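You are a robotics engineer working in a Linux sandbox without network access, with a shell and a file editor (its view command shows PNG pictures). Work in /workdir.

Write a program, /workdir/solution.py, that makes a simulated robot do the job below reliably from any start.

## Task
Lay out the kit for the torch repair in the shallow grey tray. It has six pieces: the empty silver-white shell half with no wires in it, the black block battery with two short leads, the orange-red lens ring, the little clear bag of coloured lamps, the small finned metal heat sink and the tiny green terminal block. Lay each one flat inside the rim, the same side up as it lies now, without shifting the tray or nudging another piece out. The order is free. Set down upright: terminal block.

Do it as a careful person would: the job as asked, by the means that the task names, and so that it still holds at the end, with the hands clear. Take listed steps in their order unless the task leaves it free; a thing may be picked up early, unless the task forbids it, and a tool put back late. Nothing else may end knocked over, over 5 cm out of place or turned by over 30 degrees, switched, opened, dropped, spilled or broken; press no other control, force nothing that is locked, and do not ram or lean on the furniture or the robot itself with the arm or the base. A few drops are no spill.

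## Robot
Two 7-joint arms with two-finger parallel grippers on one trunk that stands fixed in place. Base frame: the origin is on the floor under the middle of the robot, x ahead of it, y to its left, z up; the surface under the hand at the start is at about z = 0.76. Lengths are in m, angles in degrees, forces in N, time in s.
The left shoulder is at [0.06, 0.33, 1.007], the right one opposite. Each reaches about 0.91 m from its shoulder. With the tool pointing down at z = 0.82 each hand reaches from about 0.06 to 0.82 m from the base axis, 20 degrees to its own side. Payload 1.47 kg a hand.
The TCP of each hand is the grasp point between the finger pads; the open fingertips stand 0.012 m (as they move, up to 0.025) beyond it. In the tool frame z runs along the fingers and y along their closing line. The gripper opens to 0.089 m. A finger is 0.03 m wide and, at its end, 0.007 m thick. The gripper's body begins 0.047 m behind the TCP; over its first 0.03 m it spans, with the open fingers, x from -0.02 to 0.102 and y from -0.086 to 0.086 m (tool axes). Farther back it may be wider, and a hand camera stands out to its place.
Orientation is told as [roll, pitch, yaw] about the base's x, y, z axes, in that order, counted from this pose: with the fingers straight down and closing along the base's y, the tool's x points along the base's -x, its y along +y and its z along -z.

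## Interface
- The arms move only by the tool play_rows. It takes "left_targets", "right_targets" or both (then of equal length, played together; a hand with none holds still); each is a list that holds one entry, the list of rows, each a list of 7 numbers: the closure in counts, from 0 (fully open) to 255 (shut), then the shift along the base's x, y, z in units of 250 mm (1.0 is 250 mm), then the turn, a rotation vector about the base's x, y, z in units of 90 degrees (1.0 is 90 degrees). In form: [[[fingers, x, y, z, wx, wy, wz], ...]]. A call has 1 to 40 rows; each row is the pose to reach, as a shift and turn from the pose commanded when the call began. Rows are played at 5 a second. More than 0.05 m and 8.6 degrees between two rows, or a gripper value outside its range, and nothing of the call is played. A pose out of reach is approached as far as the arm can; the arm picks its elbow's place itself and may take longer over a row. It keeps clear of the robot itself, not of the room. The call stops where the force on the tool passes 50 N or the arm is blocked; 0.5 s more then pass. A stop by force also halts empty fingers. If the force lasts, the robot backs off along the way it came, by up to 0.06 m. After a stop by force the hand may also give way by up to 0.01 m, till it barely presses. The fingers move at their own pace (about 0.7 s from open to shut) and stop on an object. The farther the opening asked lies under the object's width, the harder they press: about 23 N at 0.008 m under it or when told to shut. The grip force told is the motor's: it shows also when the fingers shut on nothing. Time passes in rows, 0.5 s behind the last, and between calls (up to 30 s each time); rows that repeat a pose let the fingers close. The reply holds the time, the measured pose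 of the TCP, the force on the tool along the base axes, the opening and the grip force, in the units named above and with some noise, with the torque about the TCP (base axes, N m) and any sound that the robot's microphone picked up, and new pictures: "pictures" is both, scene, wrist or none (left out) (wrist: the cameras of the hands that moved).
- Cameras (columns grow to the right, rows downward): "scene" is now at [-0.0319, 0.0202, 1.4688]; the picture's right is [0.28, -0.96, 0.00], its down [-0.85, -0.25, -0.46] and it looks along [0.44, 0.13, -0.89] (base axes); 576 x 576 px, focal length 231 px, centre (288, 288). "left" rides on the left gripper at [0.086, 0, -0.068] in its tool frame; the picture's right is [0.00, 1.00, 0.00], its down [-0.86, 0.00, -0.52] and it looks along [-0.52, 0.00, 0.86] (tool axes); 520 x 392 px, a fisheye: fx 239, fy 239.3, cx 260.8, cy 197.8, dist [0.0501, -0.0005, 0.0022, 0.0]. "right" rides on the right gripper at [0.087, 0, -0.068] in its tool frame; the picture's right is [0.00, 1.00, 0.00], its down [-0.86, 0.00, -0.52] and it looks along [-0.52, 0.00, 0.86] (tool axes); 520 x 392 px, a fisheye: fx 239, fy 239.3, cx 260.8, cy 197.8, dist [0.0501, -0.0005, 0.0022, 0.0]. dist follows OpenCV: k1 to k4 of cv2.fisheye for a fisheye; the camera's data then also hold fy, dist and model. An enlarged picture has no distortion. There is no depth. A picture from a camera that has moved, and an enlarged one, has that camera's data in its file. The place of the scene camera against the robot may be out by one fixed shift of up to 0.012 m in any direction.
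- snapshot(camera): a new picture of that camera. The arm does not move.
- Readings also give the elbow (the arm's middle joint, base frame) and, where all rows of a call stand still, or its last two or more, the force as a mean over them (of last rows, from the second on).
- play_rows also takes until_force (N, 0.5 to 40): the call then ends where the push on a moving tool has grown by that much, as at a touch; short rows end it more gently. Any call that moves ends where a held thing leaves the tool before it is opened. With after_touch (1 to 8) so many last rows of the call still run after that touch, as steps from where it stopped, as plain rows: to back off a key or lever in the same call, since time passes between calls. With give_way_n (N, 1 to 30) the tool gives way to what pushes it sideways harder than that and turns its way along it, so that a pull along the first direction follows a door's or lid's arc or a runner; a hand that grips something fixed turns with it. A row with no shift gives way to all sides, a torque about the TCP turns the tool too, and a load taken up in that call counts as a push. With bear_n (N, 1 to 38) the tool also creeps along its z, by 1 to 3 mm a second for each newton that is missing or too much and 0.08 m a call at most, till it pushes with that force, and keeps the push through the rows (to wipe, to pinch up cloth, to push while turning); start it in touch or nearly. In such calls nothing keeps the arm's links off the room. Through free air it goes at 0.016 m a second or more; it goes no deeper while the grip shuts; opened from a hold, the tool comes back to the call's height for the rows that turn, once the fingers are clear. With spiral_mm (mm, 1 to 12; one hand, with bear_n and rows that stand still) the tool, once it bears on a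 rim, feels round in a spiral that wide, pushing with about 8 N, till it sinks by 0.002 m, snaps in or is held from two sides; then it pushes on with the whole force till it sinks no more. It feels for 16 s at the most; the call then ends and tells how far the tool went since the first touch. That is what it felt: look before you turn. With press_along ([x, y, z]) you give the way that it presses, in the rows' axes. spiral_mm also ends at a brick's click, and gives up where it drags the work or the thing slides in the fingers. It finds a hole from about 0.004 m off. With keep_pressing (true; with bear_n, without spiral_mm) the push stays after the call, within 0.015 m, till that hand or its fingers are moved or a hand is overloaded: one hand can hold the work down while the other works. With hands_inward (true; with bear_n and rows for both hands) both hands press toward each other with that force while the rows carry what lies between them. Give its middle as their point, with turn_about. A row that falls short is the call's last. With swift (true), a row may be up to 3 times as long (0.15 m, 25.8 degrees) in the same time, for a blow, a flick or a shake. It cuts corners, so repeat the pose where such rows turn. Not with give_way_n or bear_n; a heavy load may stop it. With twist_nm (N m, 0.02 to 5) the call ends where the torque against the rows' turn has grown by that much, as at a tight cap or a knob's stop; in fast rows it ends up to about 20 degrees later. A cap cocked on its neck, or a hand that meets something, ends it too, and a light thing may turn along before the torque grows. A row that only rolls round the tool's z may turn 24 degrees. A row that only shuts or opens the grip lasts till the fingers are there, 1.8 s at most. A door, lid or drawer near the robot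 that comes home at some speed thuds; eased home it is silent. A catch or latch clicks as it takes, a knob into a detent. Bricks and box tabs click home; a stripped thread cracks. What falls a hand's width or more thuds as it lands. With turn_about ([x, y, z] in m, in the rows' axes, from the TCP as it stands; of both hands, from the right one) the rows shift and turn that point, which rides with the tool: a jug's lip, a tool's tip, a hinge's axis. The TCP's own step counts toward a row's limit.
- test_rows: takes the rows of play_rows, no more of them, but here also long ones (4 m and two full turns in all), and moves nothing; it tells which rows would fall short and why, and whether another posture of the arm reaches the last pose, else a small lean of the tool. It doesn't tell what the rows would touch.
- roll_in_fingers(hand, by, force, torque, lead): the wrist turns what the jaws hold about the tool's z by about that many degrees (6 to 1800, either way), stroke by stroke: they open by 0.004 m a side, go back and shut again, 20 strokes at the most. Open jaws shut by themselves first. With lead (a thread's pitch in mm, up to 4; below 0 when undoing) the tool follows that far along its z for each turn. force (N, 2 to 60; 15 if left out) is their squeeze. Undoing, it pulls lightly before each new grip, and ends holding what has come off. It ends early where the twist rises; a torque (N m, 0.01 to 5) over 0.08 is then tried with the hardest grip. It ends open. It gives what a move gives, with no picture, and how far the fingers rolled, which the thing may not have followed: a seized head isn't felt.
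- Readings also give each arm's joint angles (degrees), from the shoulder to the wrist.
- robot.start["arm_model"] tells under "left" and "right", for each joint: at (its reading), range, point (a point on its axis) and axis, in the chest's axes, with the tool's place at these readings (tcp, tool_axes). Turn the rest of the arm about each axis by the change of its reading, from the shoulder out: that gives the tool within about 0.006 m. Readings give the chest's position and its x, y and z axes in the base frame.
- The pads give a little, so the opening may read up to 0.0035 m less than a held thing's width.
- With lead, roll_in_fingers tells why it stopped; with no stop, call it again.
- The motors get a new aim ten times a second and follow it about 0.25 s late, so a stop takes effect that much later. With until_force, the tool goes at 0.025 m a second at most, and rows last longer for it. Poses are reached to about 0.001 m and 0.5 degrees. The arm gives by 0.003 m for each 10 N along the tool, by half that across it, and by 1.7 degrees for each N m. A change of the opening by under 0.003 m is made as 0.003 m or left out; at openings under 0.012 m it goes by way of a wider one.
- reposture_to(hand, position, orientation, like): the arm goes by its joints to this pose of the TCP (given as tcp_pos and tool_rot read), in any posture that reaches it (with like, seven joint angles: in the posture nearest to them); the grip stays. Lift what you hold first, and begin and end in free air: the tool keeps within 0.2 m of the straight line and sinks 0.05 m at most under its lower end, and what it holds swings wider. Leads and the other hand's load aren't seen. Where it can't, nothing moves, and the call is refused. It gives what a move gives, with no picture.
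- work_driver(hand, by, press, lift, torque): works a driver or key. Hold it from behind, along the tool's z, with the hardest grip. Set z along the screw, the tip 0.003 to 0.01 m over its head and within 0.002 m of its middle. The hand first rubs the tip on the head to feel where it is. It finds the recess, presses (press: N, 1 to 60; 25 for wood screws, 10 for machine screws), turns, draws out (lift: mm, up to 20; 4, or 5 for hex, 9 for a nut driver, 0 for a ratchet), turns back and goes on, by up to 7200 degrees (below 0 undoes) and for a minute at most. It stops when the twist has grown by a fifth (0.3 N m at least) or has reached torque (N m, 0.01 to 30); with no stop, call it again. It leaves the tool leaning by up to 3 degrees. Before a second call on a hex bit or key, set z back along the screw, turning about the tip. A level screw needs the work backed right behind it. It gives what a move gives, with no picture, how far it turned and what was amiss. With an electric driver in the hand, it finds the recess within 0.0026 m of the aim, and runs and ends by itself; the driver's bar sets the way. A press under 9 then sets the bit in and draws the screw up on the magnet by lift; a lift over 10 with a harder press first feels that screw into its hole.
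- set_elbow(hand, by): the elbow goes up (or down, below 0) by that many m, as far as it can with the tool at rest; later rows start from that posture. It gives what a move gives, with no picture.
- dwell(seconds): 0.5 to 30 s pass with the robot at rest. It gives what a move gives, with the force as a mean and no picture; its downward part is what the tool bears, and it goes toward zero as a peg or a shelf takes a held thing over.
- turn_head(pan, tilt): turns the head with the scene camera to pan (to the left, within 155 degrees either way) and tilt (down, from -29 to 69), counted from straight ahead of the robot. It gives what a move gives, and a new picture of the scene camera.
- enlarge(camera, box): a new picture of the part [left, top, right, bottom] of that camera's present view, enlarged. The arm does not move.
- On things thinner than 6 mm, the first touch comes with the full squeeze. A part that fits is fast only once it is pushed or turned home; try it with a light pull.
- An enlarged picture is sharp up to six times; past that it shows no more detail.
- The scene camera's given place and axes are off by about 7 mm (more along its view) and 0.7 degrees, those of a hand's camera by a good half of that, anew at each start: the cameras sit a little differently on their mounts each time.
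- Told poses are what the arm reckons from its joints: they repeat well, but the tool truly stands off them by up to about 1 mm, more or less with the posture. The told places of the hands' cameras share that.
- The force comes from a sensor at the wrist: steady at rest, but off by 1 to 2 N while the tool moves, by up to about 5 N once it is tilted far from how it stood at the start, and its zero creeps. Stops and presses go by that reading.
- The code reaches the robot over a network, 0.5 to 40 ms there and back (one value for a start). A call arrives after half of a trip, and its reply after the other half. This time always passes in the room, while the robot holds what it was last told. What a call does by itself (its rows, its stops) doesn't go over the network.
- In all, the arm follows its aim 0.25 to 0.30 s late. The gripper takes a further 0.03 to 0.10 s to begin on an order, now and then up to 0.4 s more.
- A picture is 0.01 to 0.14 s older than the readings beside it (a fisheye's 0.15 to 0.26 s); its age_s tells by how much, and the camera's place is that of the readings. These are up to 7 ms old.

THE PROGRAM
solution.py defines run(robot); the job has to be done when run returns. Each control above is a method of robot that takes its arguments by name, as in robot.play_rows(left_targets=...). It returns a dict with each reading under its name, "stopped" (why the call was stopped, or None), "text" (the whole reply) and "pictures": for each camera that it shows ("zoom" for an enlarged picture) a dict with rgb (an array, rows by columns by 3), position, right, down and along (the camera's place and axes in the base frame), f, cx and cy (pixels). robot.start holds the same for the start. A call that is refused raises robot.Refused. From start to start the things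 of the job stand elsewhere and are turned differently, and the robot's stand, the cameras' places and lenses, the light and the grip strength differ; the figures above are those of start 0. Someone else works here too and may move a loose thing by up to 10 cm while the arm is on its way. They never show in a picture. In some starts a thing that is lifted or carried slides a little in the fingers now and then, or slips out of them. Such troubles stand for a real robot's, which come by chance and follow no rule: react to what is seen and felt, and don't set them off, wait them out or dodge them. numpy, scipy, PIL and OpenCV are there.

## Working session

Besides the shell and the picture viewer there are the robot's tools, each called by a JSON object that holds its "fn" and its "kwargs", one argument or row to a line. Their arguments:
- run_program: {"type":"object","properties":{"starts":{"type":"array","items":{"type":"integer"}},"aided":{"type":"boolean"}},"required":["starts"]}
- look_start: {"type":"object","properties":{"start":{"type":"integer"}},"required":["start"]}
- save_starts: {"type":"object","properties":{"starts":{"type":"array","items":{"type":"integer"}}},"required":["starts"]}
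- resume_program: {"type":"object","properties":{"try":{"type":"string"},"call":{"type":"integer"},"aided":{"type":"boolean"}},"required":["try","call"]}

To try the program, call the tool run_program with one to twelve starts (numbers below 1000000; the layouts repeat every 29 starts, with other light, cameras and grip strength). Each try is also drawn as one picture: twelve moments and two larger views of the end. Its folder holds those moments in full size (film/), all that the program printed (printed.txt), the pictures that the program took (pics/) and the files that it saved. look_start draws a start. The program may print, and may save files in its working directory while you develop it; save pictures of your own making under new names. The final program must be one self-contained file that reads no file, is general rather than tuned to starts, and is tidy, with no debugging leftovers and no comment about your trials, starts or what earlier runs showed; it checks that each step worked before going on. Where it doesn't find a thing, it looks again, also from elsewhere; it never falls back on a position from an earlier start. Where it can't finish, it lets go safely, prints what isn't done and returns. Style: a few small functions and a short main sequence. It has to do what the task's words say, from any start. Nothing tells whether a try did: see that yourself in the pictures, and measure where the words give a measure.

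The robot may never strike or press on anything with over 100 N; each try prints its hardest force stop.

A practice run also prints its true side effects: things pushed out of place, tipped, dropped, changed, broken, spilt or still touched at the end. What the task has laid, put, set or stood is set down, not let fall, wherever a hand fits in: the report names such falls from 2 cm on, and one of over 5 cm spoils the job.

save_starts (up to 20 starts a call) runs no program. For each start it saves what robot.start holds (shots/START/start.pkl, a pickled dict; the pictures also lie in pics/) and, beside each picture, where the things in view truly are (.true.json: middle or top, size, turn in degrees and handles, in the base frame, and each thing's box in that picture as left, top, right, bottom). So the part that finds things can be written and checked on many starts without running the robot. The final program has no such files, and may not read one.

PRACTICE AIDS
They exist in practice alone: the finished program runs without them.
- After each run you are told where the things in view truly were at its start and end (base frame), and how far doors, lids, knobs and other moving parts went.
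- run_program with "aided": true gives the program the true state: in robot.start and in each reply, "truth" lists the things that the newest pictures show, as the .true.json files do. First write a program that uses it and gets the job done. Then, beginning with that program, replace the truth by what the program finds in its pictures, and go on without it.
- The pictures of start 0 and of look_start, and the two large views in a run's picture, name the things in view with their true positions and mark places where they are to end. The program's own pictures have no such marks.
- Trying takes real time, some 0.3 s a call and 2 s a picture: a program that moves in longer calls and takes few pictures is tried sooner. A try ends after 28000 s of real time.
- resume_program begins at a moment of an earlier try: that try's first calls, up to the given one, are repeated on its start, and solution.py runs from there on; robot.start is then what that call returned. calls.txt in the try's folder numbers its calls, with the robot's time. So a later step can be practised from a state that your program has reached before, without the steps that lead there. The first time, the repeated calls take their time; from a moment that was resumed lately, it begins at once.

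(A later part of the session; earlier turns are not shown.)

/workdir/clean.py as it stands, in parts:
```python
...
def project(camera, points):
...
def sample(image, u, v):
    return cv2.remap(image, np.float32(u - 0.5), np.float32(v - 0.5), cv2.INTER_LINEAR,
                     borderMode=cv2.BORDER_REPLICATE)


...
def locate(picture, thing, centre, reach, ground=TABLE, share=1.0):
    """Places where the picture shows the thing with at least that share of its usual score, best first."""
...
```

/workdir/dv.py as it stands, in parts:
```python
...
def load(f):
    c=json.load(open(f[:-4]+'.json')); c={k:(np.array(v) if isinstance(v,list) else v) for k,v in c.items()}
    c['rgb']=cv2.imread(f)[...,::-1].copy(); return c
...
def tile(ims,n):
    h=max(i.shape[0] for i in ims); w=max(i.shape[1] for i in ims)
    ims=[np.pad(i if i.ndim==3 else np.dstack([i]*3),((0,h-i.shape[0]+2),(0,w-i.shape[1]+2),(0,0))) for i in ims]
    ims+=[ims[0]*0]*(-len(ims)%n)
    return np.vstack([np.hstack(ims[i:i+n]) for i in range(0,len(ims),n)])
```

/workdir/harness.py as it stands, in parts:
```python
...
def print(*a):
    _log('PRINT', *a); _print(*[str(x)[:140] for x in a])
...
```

{"fn": "run_program", "kwargs": {
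  "starts": [300,301,302,303,304,305,306,307,308,309],
  "aided": false
}}

```text
start 300: the program ran to its end; ended at 402 s after 285 calls; force stops 0; side effects: none; picture: runs/039_start300/film.png
truly, at the start (base frame, m): lens ring middle [0.78, 0.037, 0.765], turned -90.0 degrees; parts tray top [0.339, 0.033, 0.764], turned 76.0 degrees; upper torch shell middle [0.459, 0.406, 0.771], turned -18.0 degrees; torch battery middle [0.412, -0.152, 0.77], turned -94.0 degrees; small parts bag middle [0.478, -0.303, 0.766], turned -139.0 degrees; used heat sink middle [0.38, -0.259, 0.766], turned 175.0 degrees; terminal block middle [0.374, -0.299, 0.766], turned 115.0 degrees; block battery middle [0.555, -0.279, 0.768], turned 82.0 degrees; glass fuse middle [0.556, -0.36, 0.763], turned -75.0 degrees; red probe middle [0.612, -0.316, 0.765], turned 90.0 degrees; black probe middle [0.662, -0.316, 0.766], turned 90.0 degrees; circuit board middle [0.655, -0.195, 0.767], turned -84.0 degrees; parts tray middle [0.339, 0.033, 0.772], turned 76.0 degrees; stylus middle [0.57, -0.101, 0.764], turned 75.0 degrees; black probe lead middle [0.693, -0.416, 0.766]; red probe lead middle [0.607, -0.498, 0.766]
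truly, at the end (base frame, m): lens ring middle [0.297, -0.025, 0.769], turned -152.0 degrees; parts tray top [0.34, 0.032, 0.764], turned 76.0 degrees; upper torch shell middle [0.316, 0.066, 0.775], turned -104.0 degrees; torch battery middle [0.389, 0.06, 0.774], turned -104.0 degrees; small parts bag middle [0.355, -0.034, 0.77], turned -14.0 degrees; used heat sink middle [0.354, 0.014, 0.77], turned -104.0 degrees; terminal block middle [0.382, 0.005, 0.77], turned 166.0 degrees; torch tail cap middle [0.62, 0.52, 0.844], turned -90.0 degrees; pocket torch switch middle [0.605, 0.52, 0.802], slid to -0.0 (shut 0.0, open 0.006); pocket torch middle [0.62, 0.52, 0.798], turned -90.0 degrees; sponge middle [0.42, 0.9, 0.776]; red probe lead middle [0.607, -0.498, 0.766]; cell tester sliding contact middle [0.64, 0.695, 0.79], slid to 0.0 (shut 0.0, open 0.012)
truly, parts that move: pocket torch switch slides from 0 (shut) to 6 (open) mm: -0 at the start, -0 to -0 on the way, -0 at the end; cell tester sliding contact slides from 0 (shut) to 12 (open) mm: 0 at the start, 0 to 0 on the way, 0 at the end; red clip jaw turns from 0 (shut) to 14 (open) degrees: -0 at the start, -0 to -0 on the way, -0 at the end; torch slide switch slides from 0 (shut) to 4 (open) mm: 0 at the start, 0 to 0 on the way, 0 at the end; volume knob turns from 0 (shut) to 270 (open) degrees: 70 at the start, 70 to 70 on the way, 70 at the end; bass knob turns from -135 (shut) to 135 (open) degrees: -0 at the start, -0 to -0 on the way, -0 at the end; phone power button slides from 0 (shut) to 0 (open) mm: -0 at the start, -0 to -0 on the way, -0 at the end; phone volume down button slides from 0 (shut) to 0 (open) mm: -0 at the start, -0 to -0 on the way, -0 at the end
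The heat sink is not at its place in the tray.
All six pieces lie in the tray.

start 301: the program ran to its end; ended at 258 s after 202 calls; force stops 0; side effects: none; picture: runs/039_start301/film.png
truly, at the start (base frame, m): lens ring middle [0.73, -0.013, 0.765], turned -90.0 degrees; parts tray top [0.44, 0.01, 0.764], turned -90.0 degrees; upper torch shell middle [0.281, 0.14, 0.771], turned 72.0 degrees; torch battery middle [0.443, -0.234, 0.77], turned 95.0 degrees; small parts bag middle [0.39, -0.141, 0.766], turned -125.0 degrees; used heat sink middle [0.269, -0.293, 0.766], turned 56.0 degrees; terminal block middle [0.38, -0.407, 0.766], turned 60.0 degrees; block battery middle [0.505, -0.329, 0.768], turned 82.0 degrees; glass fuse middle [0.506, -0.41, 0.763], turned -75.0 degrees; red probe middle [0.562, -0.366, 0.765], turned 90.0 degrees; parts tray middle [0.44, 0.01, 0.772], turned -90.0 degrees; black probe middle [0.612, -0.366, 0.766], turned 90.0 degrees; red probe lead middle [0.558, -0.548, 0.766]; circuit board middle [0.605, -0.245, 0.767], turned -84.0 degrees; phone middle [0.601, 0.187, 0.764], turned -78.0 degrees; torch reflector middle [0.611, -0.007, 0.777], turned -58.0 degrees
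truly, at the end (base frame, m): lens ring middle [0.416, -0.054, 0.769], turned -27.0 degrees; parts tray top [0.44, 0.01, 0.764], turned -90.0 degrees; upper torch shell middle [0.408, 0.041, 0.775], turned 89.0 degrees; torch battery middle [0.465, 0.063, 0.774], turned 90.0 degrees; small parts bag middle [0.475, -0.053, 0.77], turned 0.0 degrees; used heat sink middle [0.459, -0.004, 0.77], turned 90.0 degrees; terminal block middle [0.489, -0.004, 0.77], turned 0.0 degrees; torch tail cap middle [0.57, 0.47, 0.844], turned -90.0 degrees; pocket torch switch middle [0.555, 0.47, 0.802], slid to -0.0 (shut 0.0, open 0.006); sponge middle [0.37, 0.85, 0.776]; red probe lead middle [0.558, -0.548, 0.766]; cell tester sliding contact middle [0.59, 0.645, 0.79], slid to 0.0 (shut 0.0, open 0.012); pocket torch middle [0.57, 0.47, 0.798], turned -90.0 degrees; glass fuse middle [0.506, -0.41, 0.763], turned -75.0 degrees; rechargeable cell middle [0.555, 0.742, 0.771], turned -91.0 degrees; cell tester middle [0.61, 0.605, 0.776], turned -90.0 degrees
truly, parts that move: cell tester sliding contact slides from 0 (shut) to 12 (open) mm: 0 at the start, 0 to 0 on the way, 0 at the end; pocket torch switch slides from 0 (shut) to 6 (open) mm: -0 at the start, -0 to -0 on the way, -0 at the end; red clip jaw turns from 0 (shut) to 14 (open) degrees: -0 at the start, -0 to -0 on the way, -0 at the end; small black clip jaw turns from 0 (shut) to 14 (open) degrees: -0 at the start, -0 to -0 on the way, -0 at the end; volume knob turns from 0 (shut) to 270 (open) degrees: 70 at the start, 70 to 70 on the way, 70 at the end; phone power button slides from 0 (shut) to 0 (open) mm: -0 at the start, -0 to -0 on the way, -0 at the end; torch slide switch slides from 0 (shut) to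 4 (open) mm: 0 at the start, 0 to 0 on the way, 0 at the end; bass knob turns from -135 (shut) to 135 (open) degrees: -0 at the start, -0 to -0 on the way, -0 at the end
All six pieces lie in the tray.

start 302: the program ran to its end; ended at 258 s after 215 calls; force stops 0; side effects: none; picture: runs/039_start302/film.png
truly, at the start (base frame, m): lens ring middle [0.73, 0.037, 0.765], turned -90.0 degrees; parts tray top [0.44, 0.06, 0.764], turned -90.0 degrees; upper torch shell middle [0.262, 0.275, 0.771], turned 169.0 degrees; torch battery middle [0.306, -0.024, 0.77], turned 137.0 degrees; small parts bag middle [0.317, 0.083, 0.766], turned -22.0 degrees; used heat sink middle [0.463, -0.119, 0.766], turned -122.0 degrees; terminal block middle [0.402, -0.208, 0.766], turned 7.0 degrees; stylus middle [0.52, -0.1, 0.764], turned 75.0 degrees; block battery middle [0.505, -0.279, 0.768], turned 82.0 degrees; circuit board middle [0.605, -0.195, 0.767], turned -84.0 degrees; parts tray middle [0.44, 0.06, 0.772], turned -90.0 degrees; red probe middle [0.562, -0.316, 0.765], turned 90.0 degrees; glass fuse middle [0.506, -0.36, 0.763], turned -75.0 degrees; torch reflector middle [0.611, 0.043, 0.777], turned -58.0 degrees; black probe middle [0.612, -0.316, 0.766], turned 90.0 degrees; phone middle [0.601, 0.237, 0.764], turned -78.0 degrees
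truly, at the end (base frame, m): lens ring middle [0.466, 0.123, 0.769], turned -139.0 degrees; parts tray top [0.44, 0.06, 0.764], turned -90.0 degrees; upper torch shell middle [0.469, 0.03, 0.775], turned 90.0 degrees; torch battery middle [0.398, 0.019, 0.774], turned 90.0 degrees; small parts bag middle [0.408, 0.122, 0.77], turned 0.0 degrees; used heat sink middle [0.419, 0.073, 0.77], turned -90.0 degrees; terminal block middle [0.39, 0.074, 0.77], turned 0.0 degrees; torch tail cap middle [0.57, 0.52, 0.844], turned -90.0 degrees; pocket torch switch middle [0.555, 0.52, 0.802], slid to -0.0 (shut 0.0, open 0.006); pocket torch middle [0.57, 0.52, 0.798], turned -90.0 degrees; red probe lead middle [0.558, -0.498, 0.766]; cell tester sliding contact middle [0.59, 0.695, 0.79], slid to 0.0 (shut 0.0, open 0.012); sponge middle [0.37, 0.9, 0.776]; cell tester middle [0.61, 0.655, 0.776], turned -90.0 degrees; glass fuse middle [0.506, -0.36, 0.763], turned -75.0 degrees; rechargeable cell middle [0.555, 0.792, 0.771], turned -91.0 degrees
truly, parts that move: pocket torch switch slides from 0 (shut) to 6 (open) mm: -0 at the start, -0 to -0 on the way, -0 at the end; cell tester sliding contact slides from 0 (shut) to 12 (open) mm: 0 at the start, 0 to 0 on the way, 0 at the end; red clip jaw turns from 0 (shut) to 14 (open) degrees: -0 at the start, -0 to -0 on the way, -0 at the end; small black clip jaw turns from 0 (shut) to 14 (open) degrees: -0 at the start, -0 to -0 on the way, -0 at the end; volume knob turns from 0 (shut) to 270 (open) degrees: 70 at the start, 70 to 70 on the way, 70 at the end; torch slide switch slides from 0 (shut) to 4 (open) mm: 0 at the start, 0 to 0 on the way, 0 at the end; bass knob turns from -135 (shut) to 135 (open) degrees: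 -0 at the start, -0 to -0 on the way, -0 at the end; treble knob turns from -135 (shut) to 135 (open) degrees: 50 at the start, 50 to 50 on the way, 50 at the end
Setback with the battery: the battery is not where it was expected
All six pieces lie in the tray.

start 303: the program ran to its end; ended at 270 s after 216 calls; force stops 0; side effects: none; picture: runs/039_start303/film.png
truly, at the start (base frame, m): lens ring middle [0.73, 0.037, 0.765], turned -90.0 degrees; parts tray top [0.403, 0.084, 0.764], turned -6.0 degrees; upper torch shell middle [0.287, 0.442, 0.771], turned 11.0 degrees; torch battery middle [0.368, -0.162, 0.77], turned -63.0 degrees; small parts bag middle [0.4, -0.321, 0.766], turned -76.0 degrees; used heat sink middle [0.346, -0.051, 0.766], turned 167.0 degrees; terminal block middle [0.228, -0.224, 0.766], turned 117.0 degrees; block battery middle [0.505, -0.279, 0.768], turned 82.0 degrees; circuit board middle [0.605, -0.195, 0.767], turned -84.0 degrees; stylus middle [0.52, -0.101, 0.764], turned 75.0 degrees; red probe middle [0.562, -0.316, 0.765], turned 90.0 degrees; glass fuse middle [0.506, -0.36, 0.763], turned -75.0 degrees; black probe middle [0.612, -0.316, 0.766], turned 90.0 degrees; parts tray middle [0.403, 0.084, 0.772], turned -6.0 degrees; volume knob middle [0.558, 0.314, 0.771], turned to 70.0 degrees (shut 0.0, open 270.0); bass knob middle [0.554, 0.333, 0.771], turned to -0.0 degrees (shut -135.0, open 135.0)
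truly, at the end (base frame, m): lens ring middle [0.344, 0.115, 0.769], turned -96.0 degrees; parts tray top [0.403, 0.084, 0.764], turned -6.0 degrees; upper torch shell middle [0.436, 0.115, 0.775], turned -5.0 degrees; torch battery middle [0.456, 0.058, 0.774], turned -5.0 degrees; small parts bag middle [0.338, 0.058, 0.77], turned -95.0 degrees; used heat sink middle [0.389, 0.068, 0.77], turned 175.0 degrees; terminal block middle [0.387, 0.037, 0.77], turned 85.0 degrees; torch tail cap middle [0.57, 0.52, 0.844], turned -90.0 degrees; pocket torch switch middle [0.555, 0.52, 0.802], slid to -0.0 (shut 0.0, open 0.006); pocket torch middle [0.57, 0.52, 0.798], turned -90.0 degrees; red probe lead middle [0.557, -0.498, 0.766]; cell tester sliding contact middle [0.59, 0.695, 0.79], slid to 0.0 (shut 0.0, open 0.012); sponge middle [0.37, 0.9, 0.776]; cell tester middle [0.61, 0.655, 0.776], turned -90.0 degrees; rechargeable cell middle [0.555, 0.792, 0.771], turned -91.0 degrees; glass fuse middle [0.506, -0.36, 0.763], turned -75.0 degrees
truly, parts that move: volume knob turns from 0 (shut) to 270 (open) degrees: 70 at the start, 70 to 70 on the way, 70 at the end; bass knob turns from -135 (shut) to 135 (open) degrees: -0 at the start, -0 to -0 on the way, -0 at the end; cell tester sliding contact slides from 0 (shut) to 12 (open) mm: 0 at the start, 0 to 0 on the way, 0 at the end; pocket torch switch slides from 0 (shut) to 6 (open) mm: -0 at the start, -0 to -0 on the way, -0 at the end; red clip jaw turns from 0 (shut) to 14 (open) degrees: -0 at the start, -0 to -0 on the way, -0 at the end; phone power button slides from 0 (shut) to 0 (open) mm: -0 at the start, -0 to -0 on the way, -0 at the end; multimeter dial turns from -60 (shut) to 60 (open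) degrees: -60 at the start, -60 to -60 on the way, -60 at the end; torch slide switch slides from 0 (shut) to 4 (open) mm: 0 at the start, 0 to 0 on the way, 0 at the end
All six pieces lie in the tray.

start 304: the program ran to its end; ended at 246 s after 203 calls; force stops 0; side effects: none; picture: runs/039_start304/film.png
truly, at the start (base frame, m): lens ring middle [0.73, 0.087, 0.765], turned -90.0 degrees; parts tray top [0.289, 0.122, 0.764], turned -85.0 degrees; upper torch shell middle [0.471, 0.424, 0.771], turned -150.0 degrees; torch battery middle [0.384, -0.246, 0.77], turned 14.0 degrees; small parts bag middle [0.276, -0.055, 0.766], turned -93.0 degrees; used heat sink middle [0.261, -0.146, 0.766], turned 87.0 degrees; terminal block middle [0.463, -0.308, 0.766], turned 57.0 degrees; volume knob middle [0.558, 0.364, 0.771], turned to 70.0 degrees (shut 0.0, open 270.0); bass knob middle [0.554, 0.383, 0.771], turned to -0.0 degrees (shut -135.0, open 135.0); treble knob middle [0.549, 0.402, 0.771], turned to 50.0 degrees (shut -135.0, open 135.0); phone middle [0.601, 0.286, 0.764], turned -78.0 degrees; amplifier middle [0.607, 0.395, 0.77], turned 102.0 degrees; amplifier power plug middle [0.663, 0.431, 0.77], turned 102.0 degrees; black test lead middle [0.7, 0.304, 0.765]; red clip jaw middle [0.63, 0.171, 0.767], turned to -0.0 degrees (shut 0.0, open 14.0); torch tail cap middle [0.57, 0.57, 0.844], turned -90.0 degrees
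truly, at the end (base frame, m): lens ring middle [0.309, 0.189, 0.769], turned -141.0 degrees; parts tray top [0.289, 0.122, 0.764], turned -85.0 degrees; upper torch shell middle [0.32, 0.095, 0.775], turned 95.0 degrees; torch battery middle [0.25, 0.077, 0.774], turned 95.0 degrees; small parts bag middle [0.25, 0.182, 0.77], turned -174.0 degrees; used heat sink middle [0.268, 0.134, 0.77], turned 96.0 degrees; terminal block middle [0.239, 0.13, 0.77], turned 5.0 degrees; torch tail cap middle [0.57, 0.57, 0.844], turned -90.0 degrees; pocket torch switch middle [0.555, 0.57, 0.802], slid to -0.0 (shut 0.0, open 0.006); pocket torch middle [0.57, 0.57, 0.798], turned -90.0 degrees; screw jar lid middle [0.66, -0.77, 0.979], turned -90.0 degrees; red probe lead middle [0.557, -0.448, 0.766]; screw jar middle [0.66, -0.77, 0.939], turned -90.0 degrees; cell tester sliding contact middle [0.59, 0.745, 0.79], slid to 0.0 (shut 0.0, open 0.012); treble knob middle [0.549, 0.402, 0.771], turned to 50.0 degrees (shut -135.0, open 135.0); cell tester middle [0.61, 0.705, 0.776], turned -90.0 degrees
truly, parts that move: volume knob turns from 0 (shut) to 270 (open) degrees: 70 at the start, 70 to 70 on the way, 70 at the end; bass knob turns from -135 (shut) to 135 (open) degrees: -0 at the start, -0 to -0 on the way, -0 at the end; treble knob turns from -135 (shut) to 135 (open) degrees: 50 at the start, 50 to 50 on the way, 50 at the end; red clip jaw turns from 0 (shut) to 14 (open) degrees: -0 at the start, -0 to -0 on the way, -0 at the end; pocket torch switch slides from 0 (shut) to 6 (open) mm: -0 at the start, -0 to -0 on the way, -0 at the end; cell tester sliding contact slides from 0 (shut) to 12 (open) mm: 0 at the start, 0 to 0 on the way, 0 at the end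; phone power button slides from 0 (shut) to 0 (open) mm: -0 at the start, -0 to -0 on the way, -0 at the end; phone volume down button slides from 0 (shut) to 0 (open) mm: -0 at the start, -0 to -0 on the way, -0 at the end
All six pieces lie in the tray.

start 305: the program ran to its end; ended at 259 s after 206 calls; force stops 0; side effects: none; picture: runs/039_start305/film.png
truly, at the start (base frame, m): lens ring middle [0.73, 0.087, 0.765], turned -90.0 degrees; parts tray top [0.44, 0.11, 0.764], turned -90.0 degrees; upper torch shell middle [0.285, 0.188, 0.771], turned 16.0 degrees; torch battery middle [0.474, -0.068, 0.77], turned -90.0 degrees; small parts bag middle [0.411, -0.255, 0.766], turned -179.0 degrees; used heat sink middle [0.271, 0.045, 0.766], turned 132.0 degrees; terminal block middle [0.328, -0.318, 0.766], turned -137.0 degrees; block battery middle [0.505, -0.229, 0.768], turned 82.0 degrees; parts tray middle [0.44, 0.11, 0.772], turned -90.0 degrees; glass fuse middle [0.506, -0.31, 0.763], turned -75.0 degrees; stylus middle [0.52, -0.051, 0.764], turned 75.0 degrees; volume knob middle [0.558, 0.364, 0.771], turned to 70.0 degrees (shut 0.0, open 270.0); red probe middle [0.562, -0.266, 0.765], turned 90.0 degrees; phone middle [0.601, 0.286, 0.764], turned -78.0 degrees; circuit board middle [0.605, -0.145, 0.767], turned -84.0 degrees; bass knob middle [0.554, 0.383, 0.771], turned to -0.0 degrees (shut -135.0, open 135.0)
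truly, at the end (base frame, m): lens ring middle [0.415, 0.048, 0.769], turned -137.0 degrees; parts tray top [0.441, 0.11, 0.764], turned -90.0 degrees; upper torch shell middle [0.411, 0.142, 0.775], turned -90.0 degrees; torch battery middle [0.483, 0.151, 0.774], turned -90.0 degrees; small parts bag middle [0.473, 0.049, 0.77], turned 180.0 degrees; used heat sink middle [0.457, 0.097, 0.77], turned 90.0 degrees; terminal block middle [0.489, 0.098, 0.77], turned 180.0 degrees; torch tail cap middle [0.57, 0.57, 0.844], turned -90.0 degrees; pocket torch switch middle [0.555, 0.57, 0.802], slid to -0.0 (shut 0.0, open 0.006); pocket torch middle [0.57, 0.57, 0.798], turned -90.0 degrees; screw jar lid middle [0.66, -0.77, 0.979], turned -90.0 degrees; red probe lead middle [0.557, -0.448, 0.766]; screw jar middle [0.66, -0.77, 0.939], turned -90.0 degrees; cell tester sliding contact middle [0.59, 0.745, 0.79], slid to 0.0 (shut 0.0, open 0.012); treble knob middle [0.549, 0.402, 0.771], turned to 50.0 degrees (shut -135.0, open 135.0); cell tester middle [0.61, 0.705, 0.776], turned -90.0 degrees
truly, parts that move: volume knob turns from 0 (shut) to 270 (open) degrees: 70 at the start, 70 to 70 on the way, 70 at the end; bass knob turns from -135 (shut) to 135 (open) degrees: -0 at the start, -0 to -0 on the way, -0 at the end; pocket torch switch slides from 0 (shut) to 6 (open) mm: -0 at the start, -0 to -0 on the way, -0 at the end; cell tester sliding contact slides from 0 (shut) to 12 (open) mm: 0 at the start, 0 to 0 on the way, 0 at the end; treble knob turns from -135 (shut) to 135 (open) degrees: 50 at the start, 50 to 50 on the way, 50 at the end; red clip jaw turns from 0 (shut) to 14 (open) degrees: -0 at the start, -0 to -0 on the way, -0 at the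 end; small black clip jaw turns from 0 (shut) to 14 (open) degrees: -0 at the start, -0 to -0 on the way, -0 at the end; torch slide switch slides from 0 (shut) to 4 (open) mm: 0 at the start, 0 to 0 on the way, 0 at the end
All six pieces lie in the tray.

start 306: the program ran to its end; ended at 251 s after 203 calls; force stops 0; side effects: none; picture: runs/039_start306/film.png
truly, at the start (base frame, m): lens ring middle [0.73, -0.013, 0.765], turned -90.0 degrees; parts tray top [0.333, 0.022, 0.764], turned 4.0 degrees; upper torch shell middle [0.451, 0.273, 0.771], turned 118.0 degrees; torch battery middle [0.338, -0.324, 0.77], turned 150.0 degrees; small parts bag middle [0.348, -0.143, 0.766], turned -127.0 degrees; used heat sink middle [0.297, -0.406, 0.766], turned -55.0 degrees; terminal block middle [0.406, -0.237, 0.766], turned -8.0 degrees; parts tray middle [0.333, 0.022, 0.772], turned 4.0 degrees; phone middle [0.601, 0.186, 0.764], turned -78.0 degrees; volume knob middle [0.558, 0.264, 0.771], turned to 70.0 degrees (shut 0.0, open 270.0); block battery middle [0.505, -0.329, 0.768], turned 82.0 degrees; stylus middle [0.52, -0.151, 0.764], turned 75.0 degrees; red clip jaw middle [0.63, 0.071, 0.767], turned to -0.0 degrees (shut 0.0, open 14.0); bass knob middle [0.554, 0.283, 0.771], turned to -0.0 degrees (shut -135.0, open 135.0); torch reflector middle [0.611, -0.007, 0.777], turned -58.0 degrees; treble knob middle [0.549, 0.302, 0.771], turned to 50.0 degrees (shut -135.0, open 135.0)
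truly, at the end (base frame, m): lens ring middle [0.399, 0.003, 0.769], turned -101.0 degrees; parts tray top [0.333, 0.022, 0.764], turned 4.0 degrees; upper torch shell middle [0.305, -0.013, 0.775], turned -176.0 degrees; torch battery middle [0.276, 0.043, 0.774], turned -176.0 degrees; small parts bag middle [0.396, 0.06, 0.77], turned -86.0 degrees; used heat sink middle [0.347, 0.04, 0.77], turned 4.0 degrees; terminal block middle [0.345, 0.074, 0.77], turned 94.0 degrees; torch tail cap middle [0.57, 0.47, 0.844], turned -90.0 degrees; pocket torch switch middle [0.555, 0.47, 0.802], slid to -0.0 (shut 0.0, open 0.006); sponge middle [0.37, 0.85, 0.776]; red probe lead middle [0.557, -0.548, 0.766]; cell tester sliding contact middle [0.59, 0.645, 0.79], slid to 0.0 (shut 0.0, open 0.012); pocket torch middle [0.57, 0.47, 0.798], turned -90.0 degrees; glass fuse middle [0.506, -0.41, 0.763], turned -75.0 degrees; rechargeable cell middle [0.555, 0.742, 0.771], turned -91.0 degrees; cell tester middle [0.61, 0.605, 0.776], turned -90.0 degrees
truly, parts that move: volume knob turns from 0 (shut) to 270 (open) degrees: 70 at the start, 70 to 70 on the way, 70 at the end; red clip jaw turns from 0 (shut) to 14 (open) degrees: -0 at the start, -0 to -0 on the way, -0 at the end; bass knob turns from -135 (shut) to 135 (open) degrees: -0 at the start, -0 to -0 on the way, -0 at the end; treble knob turns from -135 (shut) to 135 (open) degrees: 50 at the start, 50 to 50 on the way, 50 at the end; pocket torch switch slides from 0 (shut) to 6 (open) mm: -0 at the start, -0 to -0 on the way, -0 at the end; cell tester sliding contact slides from 0 (shut) to 12 (open) mm: 0 at the start, 0 to 0 on the way, 0 at the end; phone power button slides from 0 (shut) to 0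 (open) mm: -0 at the start, -0 to -0 on the way, -0 at the end; torch slide switch slides from 0 (shut) to 4 (open) mm: 0 at the start, 0 to 0 on the way, 0 at the end
All six pieces lie in the tray.

start 307: the program ran to its end; ended at 260 s after 203 calls; force stops 0; side effects: none; picture: runs/039_start307/film.png
truly, at the start (base frame, m): lens ring middle [0.73, 0.037, 0.765], turned -90.0 degrees; parts tray top [0.354, 0.108, 0.764], turned -27.0 degrees; upper torch shell middle [0.433, 0.311, 0.771], turned -91.0 degrees; torch battery middle [0.377, -0.167, 0.77], turned 45.0 degrees; small parts bag middle [0.332, -0.319, 0.766], turned -127.0 degrees; used heat sink middle [0.416, -0.098, 0.766], turned 22.0 degrees; terminal block middle [0.443, -0.244, 0.766], turned -19.0 degrees; volume knob middle [0.558, 0.314, 0.771], turned to 70.0 degrees (shut 0.0, open 270.0); bass knob middle [0.554, 0.333, 0.771], turned to -0.0 degrees (shut -135.0, open 135.0); treble knob middle [0.549, 0.352, 0.771], turned to 50.0 degrees (shut -135.0, open 135.0); phone middle [0.601, 0.236, 0.764], turned -78.0 degrees; amplifier middle [0.607, 0.345, 0.77], turned 102.0 degrees; parts tray middle [0.354, 0.108, 0.772], turned -27.0 degrees; red clip jaw middle [0.63, 0.121, 0.767], turned to -0.0 degrees (shut 0.0, open 14.0); black test lead middle [0.7, 0.254, 0.765]; amplifier power plug middle [0.663, 0.381, 0.77], turned 102.0 degrees
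truly, at the end (base frame, m): lens ring middle [0.31, 0.161, 0.769], turned 21.0 degrees; parts tray top [0.354, 0.108, 0.764], turned -27.0 degrees; upper torch shell middle [0.396, 0.121, 0.775], turned 152.0 degrees; torch battery middle [0.37, 0.054, 0.774], turned 153.0 degrees; small parts bag middle [0.284, 0.109, 0.77], turned -117.0 degrees; used heat sink middle [0.336, 0.102, 0.77], turned -28.0 degrees; terminal block middle [0.32, 0.074, 0.77], turned 62.0 degrees; torch tail cap middle [0.57, 0.52, 0.844], turned -90.0 degrees; pocket torch switch middle [0.555, 0.52, 0.802], slid to -0.0 (shut 0.0, open 0.006); pocket torch middle [0.57, 0.52, 0.798], turned -90.0 degrees; red probe lead middle [0.557, -0.498, 0.766]; cell tester sliding contact middle [0.59, 0.695, 0.79], slid to 0.0 (shut 0.0, open 0.012); sponge middle [0.37, 0.9, 0.776]; cell tester middle [0.61, 0.655, 0.776], turned -90.0 degrees; rechargeable cell middle [0.555, 0.792, 0.771], turned -91.0 degrees; glass fuse middle [0.506, -0.36, 0.763], turned -75.0 degrees
truly, parts that move: volume knob turns from 0 (shut) to 270 (open) degrees: 70 at the start, 70 to 70 on the way, 70 at the end; bass knob turns from -135 (shut) to 135 (open) degrees: -0 at the start, -0 to -0 on the way, -0 at the end; treble knob turns from -135 (shut) to 135 (open) degrees: 50 at the start, 50 to 50 on the way, 50 at the end; red clip jaw turns from 0 (shut) to 14 (open) degrees: -0 at the start, -0 to -0 on the way, -0 at the end; pocket torch switch slides from 0 (shut) to 6 (open) mm: -0 at the start, -0 to -0 on the way, -0 at the end; cell tester sliding contact slides from 0 (shut) to 12 (open) mm: 0 at the start, 0 to 0 on the way, 0 at the end; phone power button slides from 0 (shut) to 0 (open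) mm: -0 at the start, -0 to -0 on the way, -0 at the end; torch slide switch slides from 0 (shut) to 4 (open) mm: 0 at the start, 0 to 0 on the way, 0 at the end
All six pieces lie in the tray.

start 308: the program ran to its end; ended at 262 s after 206 calls; force stops 0; side effects: none; picture: runs/039_start308/film.png
truly, at the start (base frame, m): lens ring middle [0.78, 0.037, 0.765], turned -90.0 degrees; parts tray top [0.317, 0.106, 0.764], turned -91.0 degrees; upper torch shell middle [0.433, 0.384, 0.771], turned 50.0 degrees; torch battery middle [0.346, -0.036, 0.77], turned -7.0 degrees; small parts bag middle [0.48, -0.121, 0.766], turned 38.0 degrees; used heat sink middle [0.395, -0.165, 0.766], turned -174.0 degrees; terminal block middle [0.464, -0.295, 0.766], turned 65.0 degrees; parts tray middle [0.317, 0.106, 0.772], turned -91.0 degrees; stylus middle [0.57, -0.101, 0.764], turned 75.0 degrees; block battery middle [0.555, -0.279, 0.768], turned 82.0 degrees; circuit board middle [0.655, -0.195, 0.767], turned -84.0 degrees; volume knob middle [0.608, 0.314, 0.771], turned to 70.0 degrees (shut 0.0, open 270.0); phone middle [0.651, 0.236, 0.764], turned -78.0 degrees; bass knob middle [0.604, 0.333, 0.771], turned to -0.0 degrees (shut -135.0, open 135.0); torch reflector middle [0.661, 0.043, 0.777], turned -58.0 degrees; red clip jaw middle [0.68, 0.121, 0.767], turned to -0.0 degrees (shut 0.0, open 14.0)
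truly, at the end (base frame, m): lens ring middle [0.29, 0.044, 0.769], turned -139.0 degrees; parts tray top [0.317, 0.102, 0.764], turned -92.0 degrees; upper torch shell middle [0.291, 0.14, 0.775], turned -92.0 degrees; torch battery middle [0.362, 0.148, 0.774], turned -93.0 degrees; small parts bag middle [0.348, 0.044, 0.77], turned -3.0 degrees; used heat sink middle [0.334, 0.091, 0.77], turned -93.0 degrees; terminal block middle [0.364, 0.089, 0.77], turned -4.0 degrees; torch tail cap middle [0.62, 0.52, 0.844], turned -90.0 degrees; pocket torch switch middle [0.605, 0.52, 0.802], slid to -0.0 (shut 0.0, open 0.006); pocket torch middle [0.62, 0.52, 0.798], turned -90.0 degrees; sponge middle [0.42, 0.9, 0.776]; red probe lead middle [0.607, -0.498, 0.766]; cell tester sliding contact middle [0.64, 0.695, 0.79], slid to 0.0 (shut 0.0, open 0.012)
truly, parts that move: volume knob turns from 0 (shut) to 270 (open) degrees: 70 at the start, 70 to 70 on the way, 70 at the end; bass knob turns from -135 (shut) to 135 (open) degrees: -0 at the start, -0 to -0 on the way, -0 at the end; red clip jaw turns from 0 (shut) to 14 (open) degrees: -0 at the start, -0 to -0 on the way, -0 at the end; pocket torch switch slides from 0 (shut) to 6 (open) mm: -0 at the start, -0 to -0 on the way, -0 at the end; cell tester sliding contact slides from 0 (shut) to 12 (open) mm: 0 at the start, 0 to 0 on the way, 0 at the end; treble knob turns from -135 (shut) to 135 (open) degrees: 50 at the start, 50 to 50 on the way, 50 at the end; phone power button slides from 0 (shut) to 0 (open) mm: -0 at the start, -0 to -0 on the way, -0 at the end; torch slide switch slides from 0 (shut) to 4 (open) mm: 0 at the start, 0 to 0 on the way, 0 at the end
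All six pieces lie in the tray.

start 309: the program ran to its end; ended at 264 s after 216 calls; force stops 0; side effects: none; picture: runs/039_start309/film.png
truly, at the start (base frame, m): lens ring middle [0.73, 0.087, 0.765], turned -90.0 degrees; parts tray top [0.343, 0.078, 0.764], turned -171.0 degrees; upper torch shell middle [0.354, 0.329, 0.771], turned 152.0 degrees; torch battery middle [0.397, -0.199, 0.77], turned 151.0 degrees; small parts bag middle [0.268, -0.223, 0.766], turned -110.0 degrees; used heat sink middle [0.457, -0.279, 0.766], turned -50.0 degrees; terminal block middle [0.396, -0.067, 0.766], turned -101.0 degrees; volume knob middle [0.558, 0.364, 0.771], turned to 70.0 degrees (shut 0.0, open 270.0); bass knob middle [0.554, 0.383, 0.771], turned to -0.0 degrees (shut -135.0, open 135.0); phone middle [0.601, 0.286, 0.764], turned -78.0 degrees; treble knob middle [0.549, 0.402, 0.771], turned to 50.0 degrees (shut -135.0, open 135.0); amplifier middle [0.607, 0.395, 0.77], turned 102.0 degrees; black test lead middle [0.7, 0.304, 0.765]; amplifier power plug middle [0.663, 0.431, 0.77], turned 102.0 degrees; red clip jaw middle [0.63, 0.171, 0.767], turned to -0.0 degrees (shut 0.0, open 14.0); block battery middle [0.505, -0.229, 0.768], turned 82.0 degrees
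truly, at the end (base frame, m): lens ring middle [0.277, 0.094, 0.769], turned -89.0 degrees; parts tray top [0.343, 0.078, 0.764], turned -171.0 degrees; upper torch shell middle [0.366, 0.112, 0.775], turned -172.0 degrees; torch battery middle [0.385, 0.045, 0.774], turned -171.0 degrees; small parts bag middle [0.287, 0.038, 0.77], turned -80.0 degrees; used heat sink middle [0.331, 0.061, 0.77], turned 10.0 degrees; terminal block middle [0.337, 0.029, 0.77], turned -81.0 degrees; torch tail cap middle [0.57, 0.57, 0.844], turned -90.0 degrees; pocket torch switch middle [0.555, 0.57, 0.802], slid to -0.0 (shut 0.0, open 0.006); pocket torch middle [0.57, 0.57, 0.798], turned -90.0 degrees; screw jar lid middle [0.66, -0.77, 0.979], turned -90.0 degrees; red probe lead middle [0.557, -0.448, 0.766]; screw jar middle [0.66, -0.77, 0.939], turned -90.0 degrees; cell tester sliding contact middle [0.59, 0.745, 0.79], slid to 0.0 (shut 0.0, open 0.012); treble knob middle [0.549, 0.402, 0.771], turned to 50.0 degrees (shut -135.0, open 135.0); cell tester middle [0.61, 0.705, 0.776], turned -90.0 degrees
truly, parts that move: volume knob turns from 0 (shut) to 270 (open) degrees: 70 at the start, 70 to 70 on the way, 70 at the end; bass knob turns from -135 (shut) to 135 (open) degrees: -0 at the start, -0 to -0 on the way, -0 at the end; treble knob turns from -135 (shut) to 135 (open) degrees: 50 at the start, 50 to 50 on the way, 50 at the end; red clip jaw turns from 0 (shut) to 14 (open) degrees: -0 at the start, -0 to -0 on the way, -0 at the end; pocket torch switch slides from 0 (shut) to 6 (open) mm: -0 at the start, -0 to -0 on the way, -0 at the end; cell tester sliding contact slides from 0 (shut) to 12 (open) mm: 0 at the start, 0 to 0 on the way, 0 at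 the end; torch slide switch slides from 0 (shut) to 4 (open) mm: 0 at the start, 0 to 0 on the way, 0 at the end
Setback with the terminal block: the terminal block is not where it was expected
All six pieces lie in the tray.
```

```bash
cd /workdir && ls runs/039_start308 runs/039_start308/film; cat runs/039_start308/printed.txt; cut -c1-220 runs/039_start308/calls.txt | sed -n 28,210p
```

```text
runs/039_start308:
calls.txt
film
film.png
pics
printed.txt
solution.py

runs/039_start308/film:
00_0s.png
01_28s.png
02_46s.png
03_60s.png
04_80s.png
05_100s.png
06_120s.png
07_145s.png
08_175s.png
09_194s.png
10_234s.png
11_262s.png
All six pieces lie in the tray.
28 46.9 s dwell
29 46.9 s snapshot
30 47.1 s enlarge
31 50.8 s reposture_to
32 50.8 s test_rows
33 52.5 s play_rows
34 53.5 s dwell
35 53.5 s snapshot
36 53.7 s enlarge
37 55.0 s play_rows
38 56.3 s play_rows
39 57.4 s dwell
40 57.4 s snapshot
41 57.4 s enlarge
42 59.6 s play_rows
43 60.4 s play_rows
44 61.8 s play_rows
45 63.2 s play_rows
46 66.1 s play_rows
47 68.8 s play_rows
48 69.7 s play_rows
49 71.1 s play_rows
50 72.4 s play_rows
51 73.5 s play_rows
52 75.5 s reposture_to
53 76.5 s dwell
54 76.5 s snapshot
55 76.7 s enlarge
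56 79.7 s reposture_to
57 80.7 s dwell
58 80.7 s snapshot
59 80.9 s enlarge
60 83.7 s reposture_to
61 83.7 s test_rows
62 85.3 s play_rows
63 86.3 s dwell
64 86.3 s snapshot
65 86.4 s enlarge
66 87.6 s play_rows
67 89.0 s play_rows
68 90.0 s dwell
69 90.0 s snapshot
70 90.0 s enlarge
71 92.2 s play_rows
72 92.9 s play_rows
73 94.0 s play_rows
74 95.4 s play_rows
75 99.7 s play_rows
76 102.6 s play_rows
77 103.6 s play_rows
78 104.9 s play_rows
79 106.2 s play_rows
80 107.6 s play_rows
81 109.4 s reposture_to
82 110.4 s dwell
83 110.5 s snapshot
84 110.6 s enlarge
85 112.3 s reposture_to
86 113.3 s dwell
87 113.3 s snapshot
88 113.5 s enlarge
89 116.7 s reposture_to
90 119.9 s reposture_to
91 119.9 s test_rows
92 121.4 s play_rows
93 122.5 s dwell
94 122.5 s snapshot
95 122.7 s enlarge
96 123.9 s play_rows
97 125.1 s play_rows
98 126.1 s dwell
99 126.1 s snapshot
100 126.1 s enlarge
101 128.5 s play_rows
102 129.2 s play_rows
103 130.3 s play_rows
104 131.7 s play_rows
105 134.6 s play_rows
106 137.5 s play_rows
107 138.4 s play_rows
108 139.8 s play_rows
109 141.1 s play_rows
110 142.2 s play_rows
111 144.2 s reposture_to
112 145.2 s dwell
113 145.2 s snapshot
114 145.4 s enlarge
115 147.5 s reposture_to
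116 148.5 s dwell
117 148.5 s snapshot
118 148.7 s enlarge
119 152.7 s reposture_to
120 155.6 s reposture_to
121 155.6 s test_rows
122 157.1 s play_rows
123 158.1 s dwell
124 158.1 s snapshot
125 158.3 s enlarge
126 160.6 s play_rows
127 162.2 s play_rows
128 163.2 s dwell
129 163.2 s snapshot
130 163.2 s enlarge
131 165.6 s play_rows
132 166.3 s play_rows
133 167.5 s play_rows
134 168.8 s play_rows
135 171.2 s play_rows
136 173.8 s play_rows
137 174.7 s play_rows
138 176.1 s play_rows
139 177.4 s play_rows
140 178.6 s play_rows
141 180.0 s reposture_to
142 181.0 s dwell
143 181.0 s snapshot
144 181.2 s enlarge
145 183.6 s reposture_to
146 184.6 s dwell
147 184.6 s snapshot
148 184.8 s enlarge
149 185.9 s play_rows
150 188.8 s reposture_to
151 191.5 s reposture_to
152 191.5 s test_rows
153 193.2 s play_rows
154 194.2 s dwell
155 194.2 s snapshot
156 194.4 s enlarge
157 196.5 s play_rows
158 198.3 s play_rows
159 199.3 s dwell
160 199.3 s snapshot
161 199.3 s enlarge
162 201.3 s play_rows
163 202.0 s play_rows
164 203.0 s play_rows
165 204.5 s play_rows
166 209.4 s play_rows
167 210.2 s play_rows
168 213.2 s play_rows
169 214.1 s play_rows
170 215.5 s play_rows
171 216.9 s play_rows
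172 218.1 s play_rows
173 220.6 s reposture_to
174 221.6 s dwell
175 221.6 s snapshot
176 221.8 s enlarge
177 224.7 s reposture_to
178 225.8 s dwell
179 225.8 s snapshot
180 225.9 s enlarge
181 229.0 s reposture_to
182 229.0 s test_rows
183 230.6 s play_rows
184 231.6 s dwell
185 231.6 s snapshot
186 231.8 s enlarge
187 233.5 s play_rows
188 234.5 s play_rows
189 235.5 s dwell
190 235.5 s snapshot
191 235.5 s enlarge
192 238.6 s play_rows
193 239.3 s play_rows
194 240.4 s play_rows
195 241.8 s play_rows
196 246.1 s play_rows
197 249.3 s play_rows
198 250.7 s play_rows
199 252.0 s play_rows
200 253.3 s play_rows
201 254.5 s play_rows
202 256.4 s reposture_to
203 257.4 s dwell
204 257.4 s snapshot
205 257.7 s enlarge
206 261.9 s reposture_to
```

View /workdir/runs/039_start308/film.png

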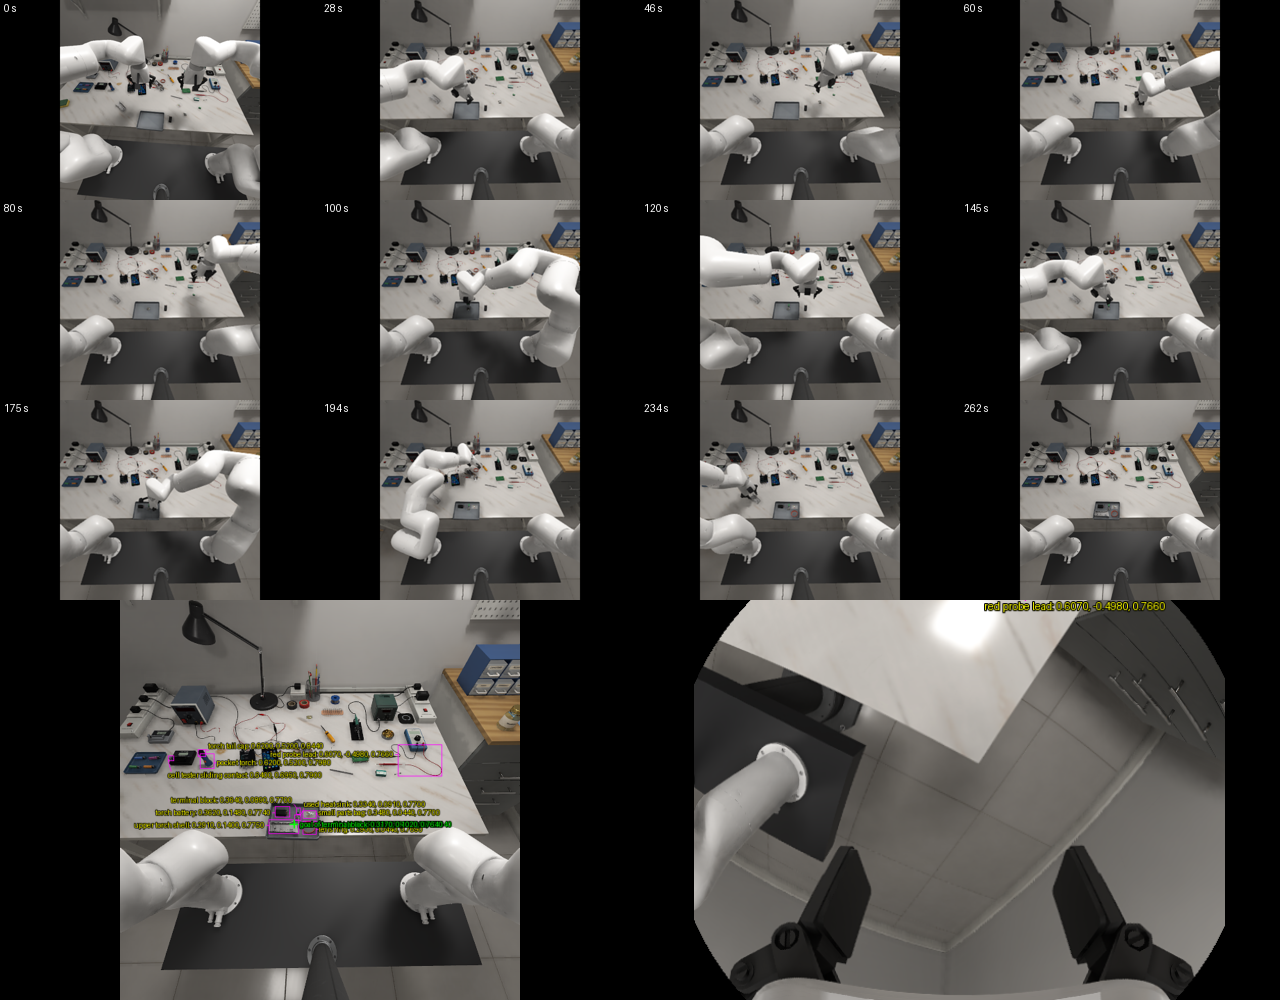

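```bash
cd /workdir && ls runs/039_start308/pics | tr '\n' ' ' | cut -c1-2500; cat pv.py; cat runs/039_start308/pics/$(ls runs/039_start308/pics | grep json | tail -1)
```

```text
000_left.json 000_left.png 000_right.json 000_right.png 000_scene.json 000_scene.png 004_scene.json 004_scene.png 005_zoom.json 005_zoom.png 006_zoom.json 006_zoom.png 007_zoom.json 007_zoom.png 008_zoom.json 008_zoom.png 009_zoom.json 009_zoom.png 010_zoom.json 010_zoom.png 011_zoom.json 011_zoom.png 012_zoom.json 012_zoom.png 013_zoom.json 013_zoom.png 014_zoom.json 014_zoom.png 018_left.json 018_left.png 019_zoom.json 019_zoom.png 023_left.json 023_left.png 024_zoom.json 024_zoom.png 028_left.json 028_left.png 029_zoom.json 029_zoom.png 034_right.json 034_right.png 035_zoom.json 035_zoom.png 041_right.json 041_right.png 042_zoom.json 042_zoom.png 046_right.json 046_right.png 047_zoom.json 047_zoom.png 063_right.json 063_right.png 064_zoom.json 064_zoom.png 068_right.json 068_right.png 069_zoom.json 069_zoom.png 075_right.json 075_right.png 076_zoom.json 076_zoom.png 080_right.json 080_right.png 081_zoom.json 081_zoom.png 097_right.json 097_right.png 098_zoom.json 098_zoom.png 102_right.json 102_right.png 103_zoom.json 103_zoom.png 110_left.json 110_left.png 111_zoom.json 111_zoom.png 115_left.json 115_left.png 116_zoom.json 116_zoom.png 132_left.json 132_left.png 133_zoom.json 133_zoom.png 136_left.json 136_left.png 137_zoom.json 137_zoom.png 144_right.json 144_right.png 145_zoom.json 145_zoom.png 149_right.json 149_right.png 150_zoom.json 150_zoom.png 165_right.json 165_right.png 166_zoom.json 166_zoom.png 170_right.json 170_right.png 171_zoom.json 171_zoom.png 178_left.json 178_left.png 179_zoom.json 179_zoom.png 184_left.json 184_left.png 185_zoom.json 185_zoom.png 201_left.json 201_left.png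 202_zoom.json 202_zoom.png 205_left.json 205_left.png 206_zoom.json 206_zoom.png 211_left.json 211_left.png 212_zoom.json 212_zoom.png 217_left.json 217_left.png 218_zoom.json 218_zoom.png 232_left.json 232_left.png 233_zoom.json 233_zoom.png 
import sys,glob,os,cv2,numpy as np
from dv import tile
def groups(run):
    g={}
    for f in sorted(glob.glob(run+'/pics/*.png')): g.setdefault(os.path.basename(f).split('_')[0],[]).append(f)
    return [g[k] for k in sorted(g,key=int)]
if __name__=='__main__':
    ims=[]
    for a in sys.argv[1:]:
        r,ns=a.split(':'); G=groups('runs/'+r)
        for n in ns.split(','):
            im=cv2.resize(cv2.imread(G[int(n)][0]),(520,520)); cv2.putText(im,r+':'+n,(5,15),0,.5,(0,255,255),1); ims.append(im)
    cv2.imwrite('v/p.png',tile(ims,min(3,len(ims))))
{"position": [0.3827, 0.0508, 1.0195], "right": [-0.6557, -0.755, -0.0019], "down": [-0.6478, 0.5613, 0.5152], "along": [-0.3879, 0.339, -0.8571], "f": 347.7, "cx": 259.4, "cy": 413.5, "age_s": 0.176}
```

```bash
cd /workdir && cat > tr.py <<'E'
import sys,glob,json,cv2,numpy as np,clean as c
from dv import tile
np.set_printoptions(suppress=True,precision=4)
run,x,y=sys.argv[1],float(sys.argv[2]),float(sys.argv[3])
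ims=[]
for f in sorted(glob.glob(f'runs/{run}/pics/*_zoom.png')):
    cam=json.load(open(f[:-3]+'json')); cam={k:np.array(v) if isinstance(v,list) else v for k,v in cam.items()}
    cam['rgb']=cv2.imread(f)[...,::-1].copy()
    if cam['position'][2]>1.3: continue
    u,v=c.project(cam,[x,y,.77])
    if not(100<u<cam['rgb'].shape[1]-100 and 100<v<cam['rgb'].shape[0]-100): continue
    p=c.locate(cam,c.TRAY,(x,y),0.02)
    print(f[-12:],cam['position'],p[:1])
    if p:
        xs=x+np.arange(-260,260)*.0005; ys=y+np.arange(-260,260)*.0005
        u,v=c.project(cam,np.stack(np.broadcast_arrays(xs,ys[:,None],.772),-1))
        im=c.sample(cam['rgb'],u,v)[...,::-1].copy(); cv2.putText(im,f[-12:],(5,15),0,.5,(0,255,255),1); ims.append(im)
cv2.imwrite('v/p.png',tile(ims[-9:],3))
E
python3 tr.py 039_start308 0.317 0.106
```

```text
019_zoom.png [0.383  0.0491 1.0195] [array([ 0.3241,  0.1082, 88.331 ])]
024_zoom.png [0.2606 0.0427 1.0193] [array([ 0.3186,  0.1004, 87.5352])]
029_zoom.png [0.3748 0.1731 1.0193] [array([ 0.317 ,  0.1128, 88.331 ])]
064_zoom.png [0.3614 0.1829 1.0198] [array([ 0.3202,  0.1066, 88.331 ])]
098_zoom.png [0.3616 0.1826 1.0208] [array([ 0.3198,  0.1054, 89.1268])]
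133_zoom.png [0.3831 0.0505 1.0195] [array([ 0.3235,  0.1082, 88.331 ])]
166_zoom.png [0.3615 0.1826 1.0198] [array([ 0.3198,  0.1042, 88.331 ])]
202_zoom.png [0.3838 0.0509 1.0191] [array([ 0.3241,  0.1054, 87.5352])]
233_zoom.png [0.3827 0.0508 1.0195] [array([ 0.3235,  0.1038, 87.5352])]
```

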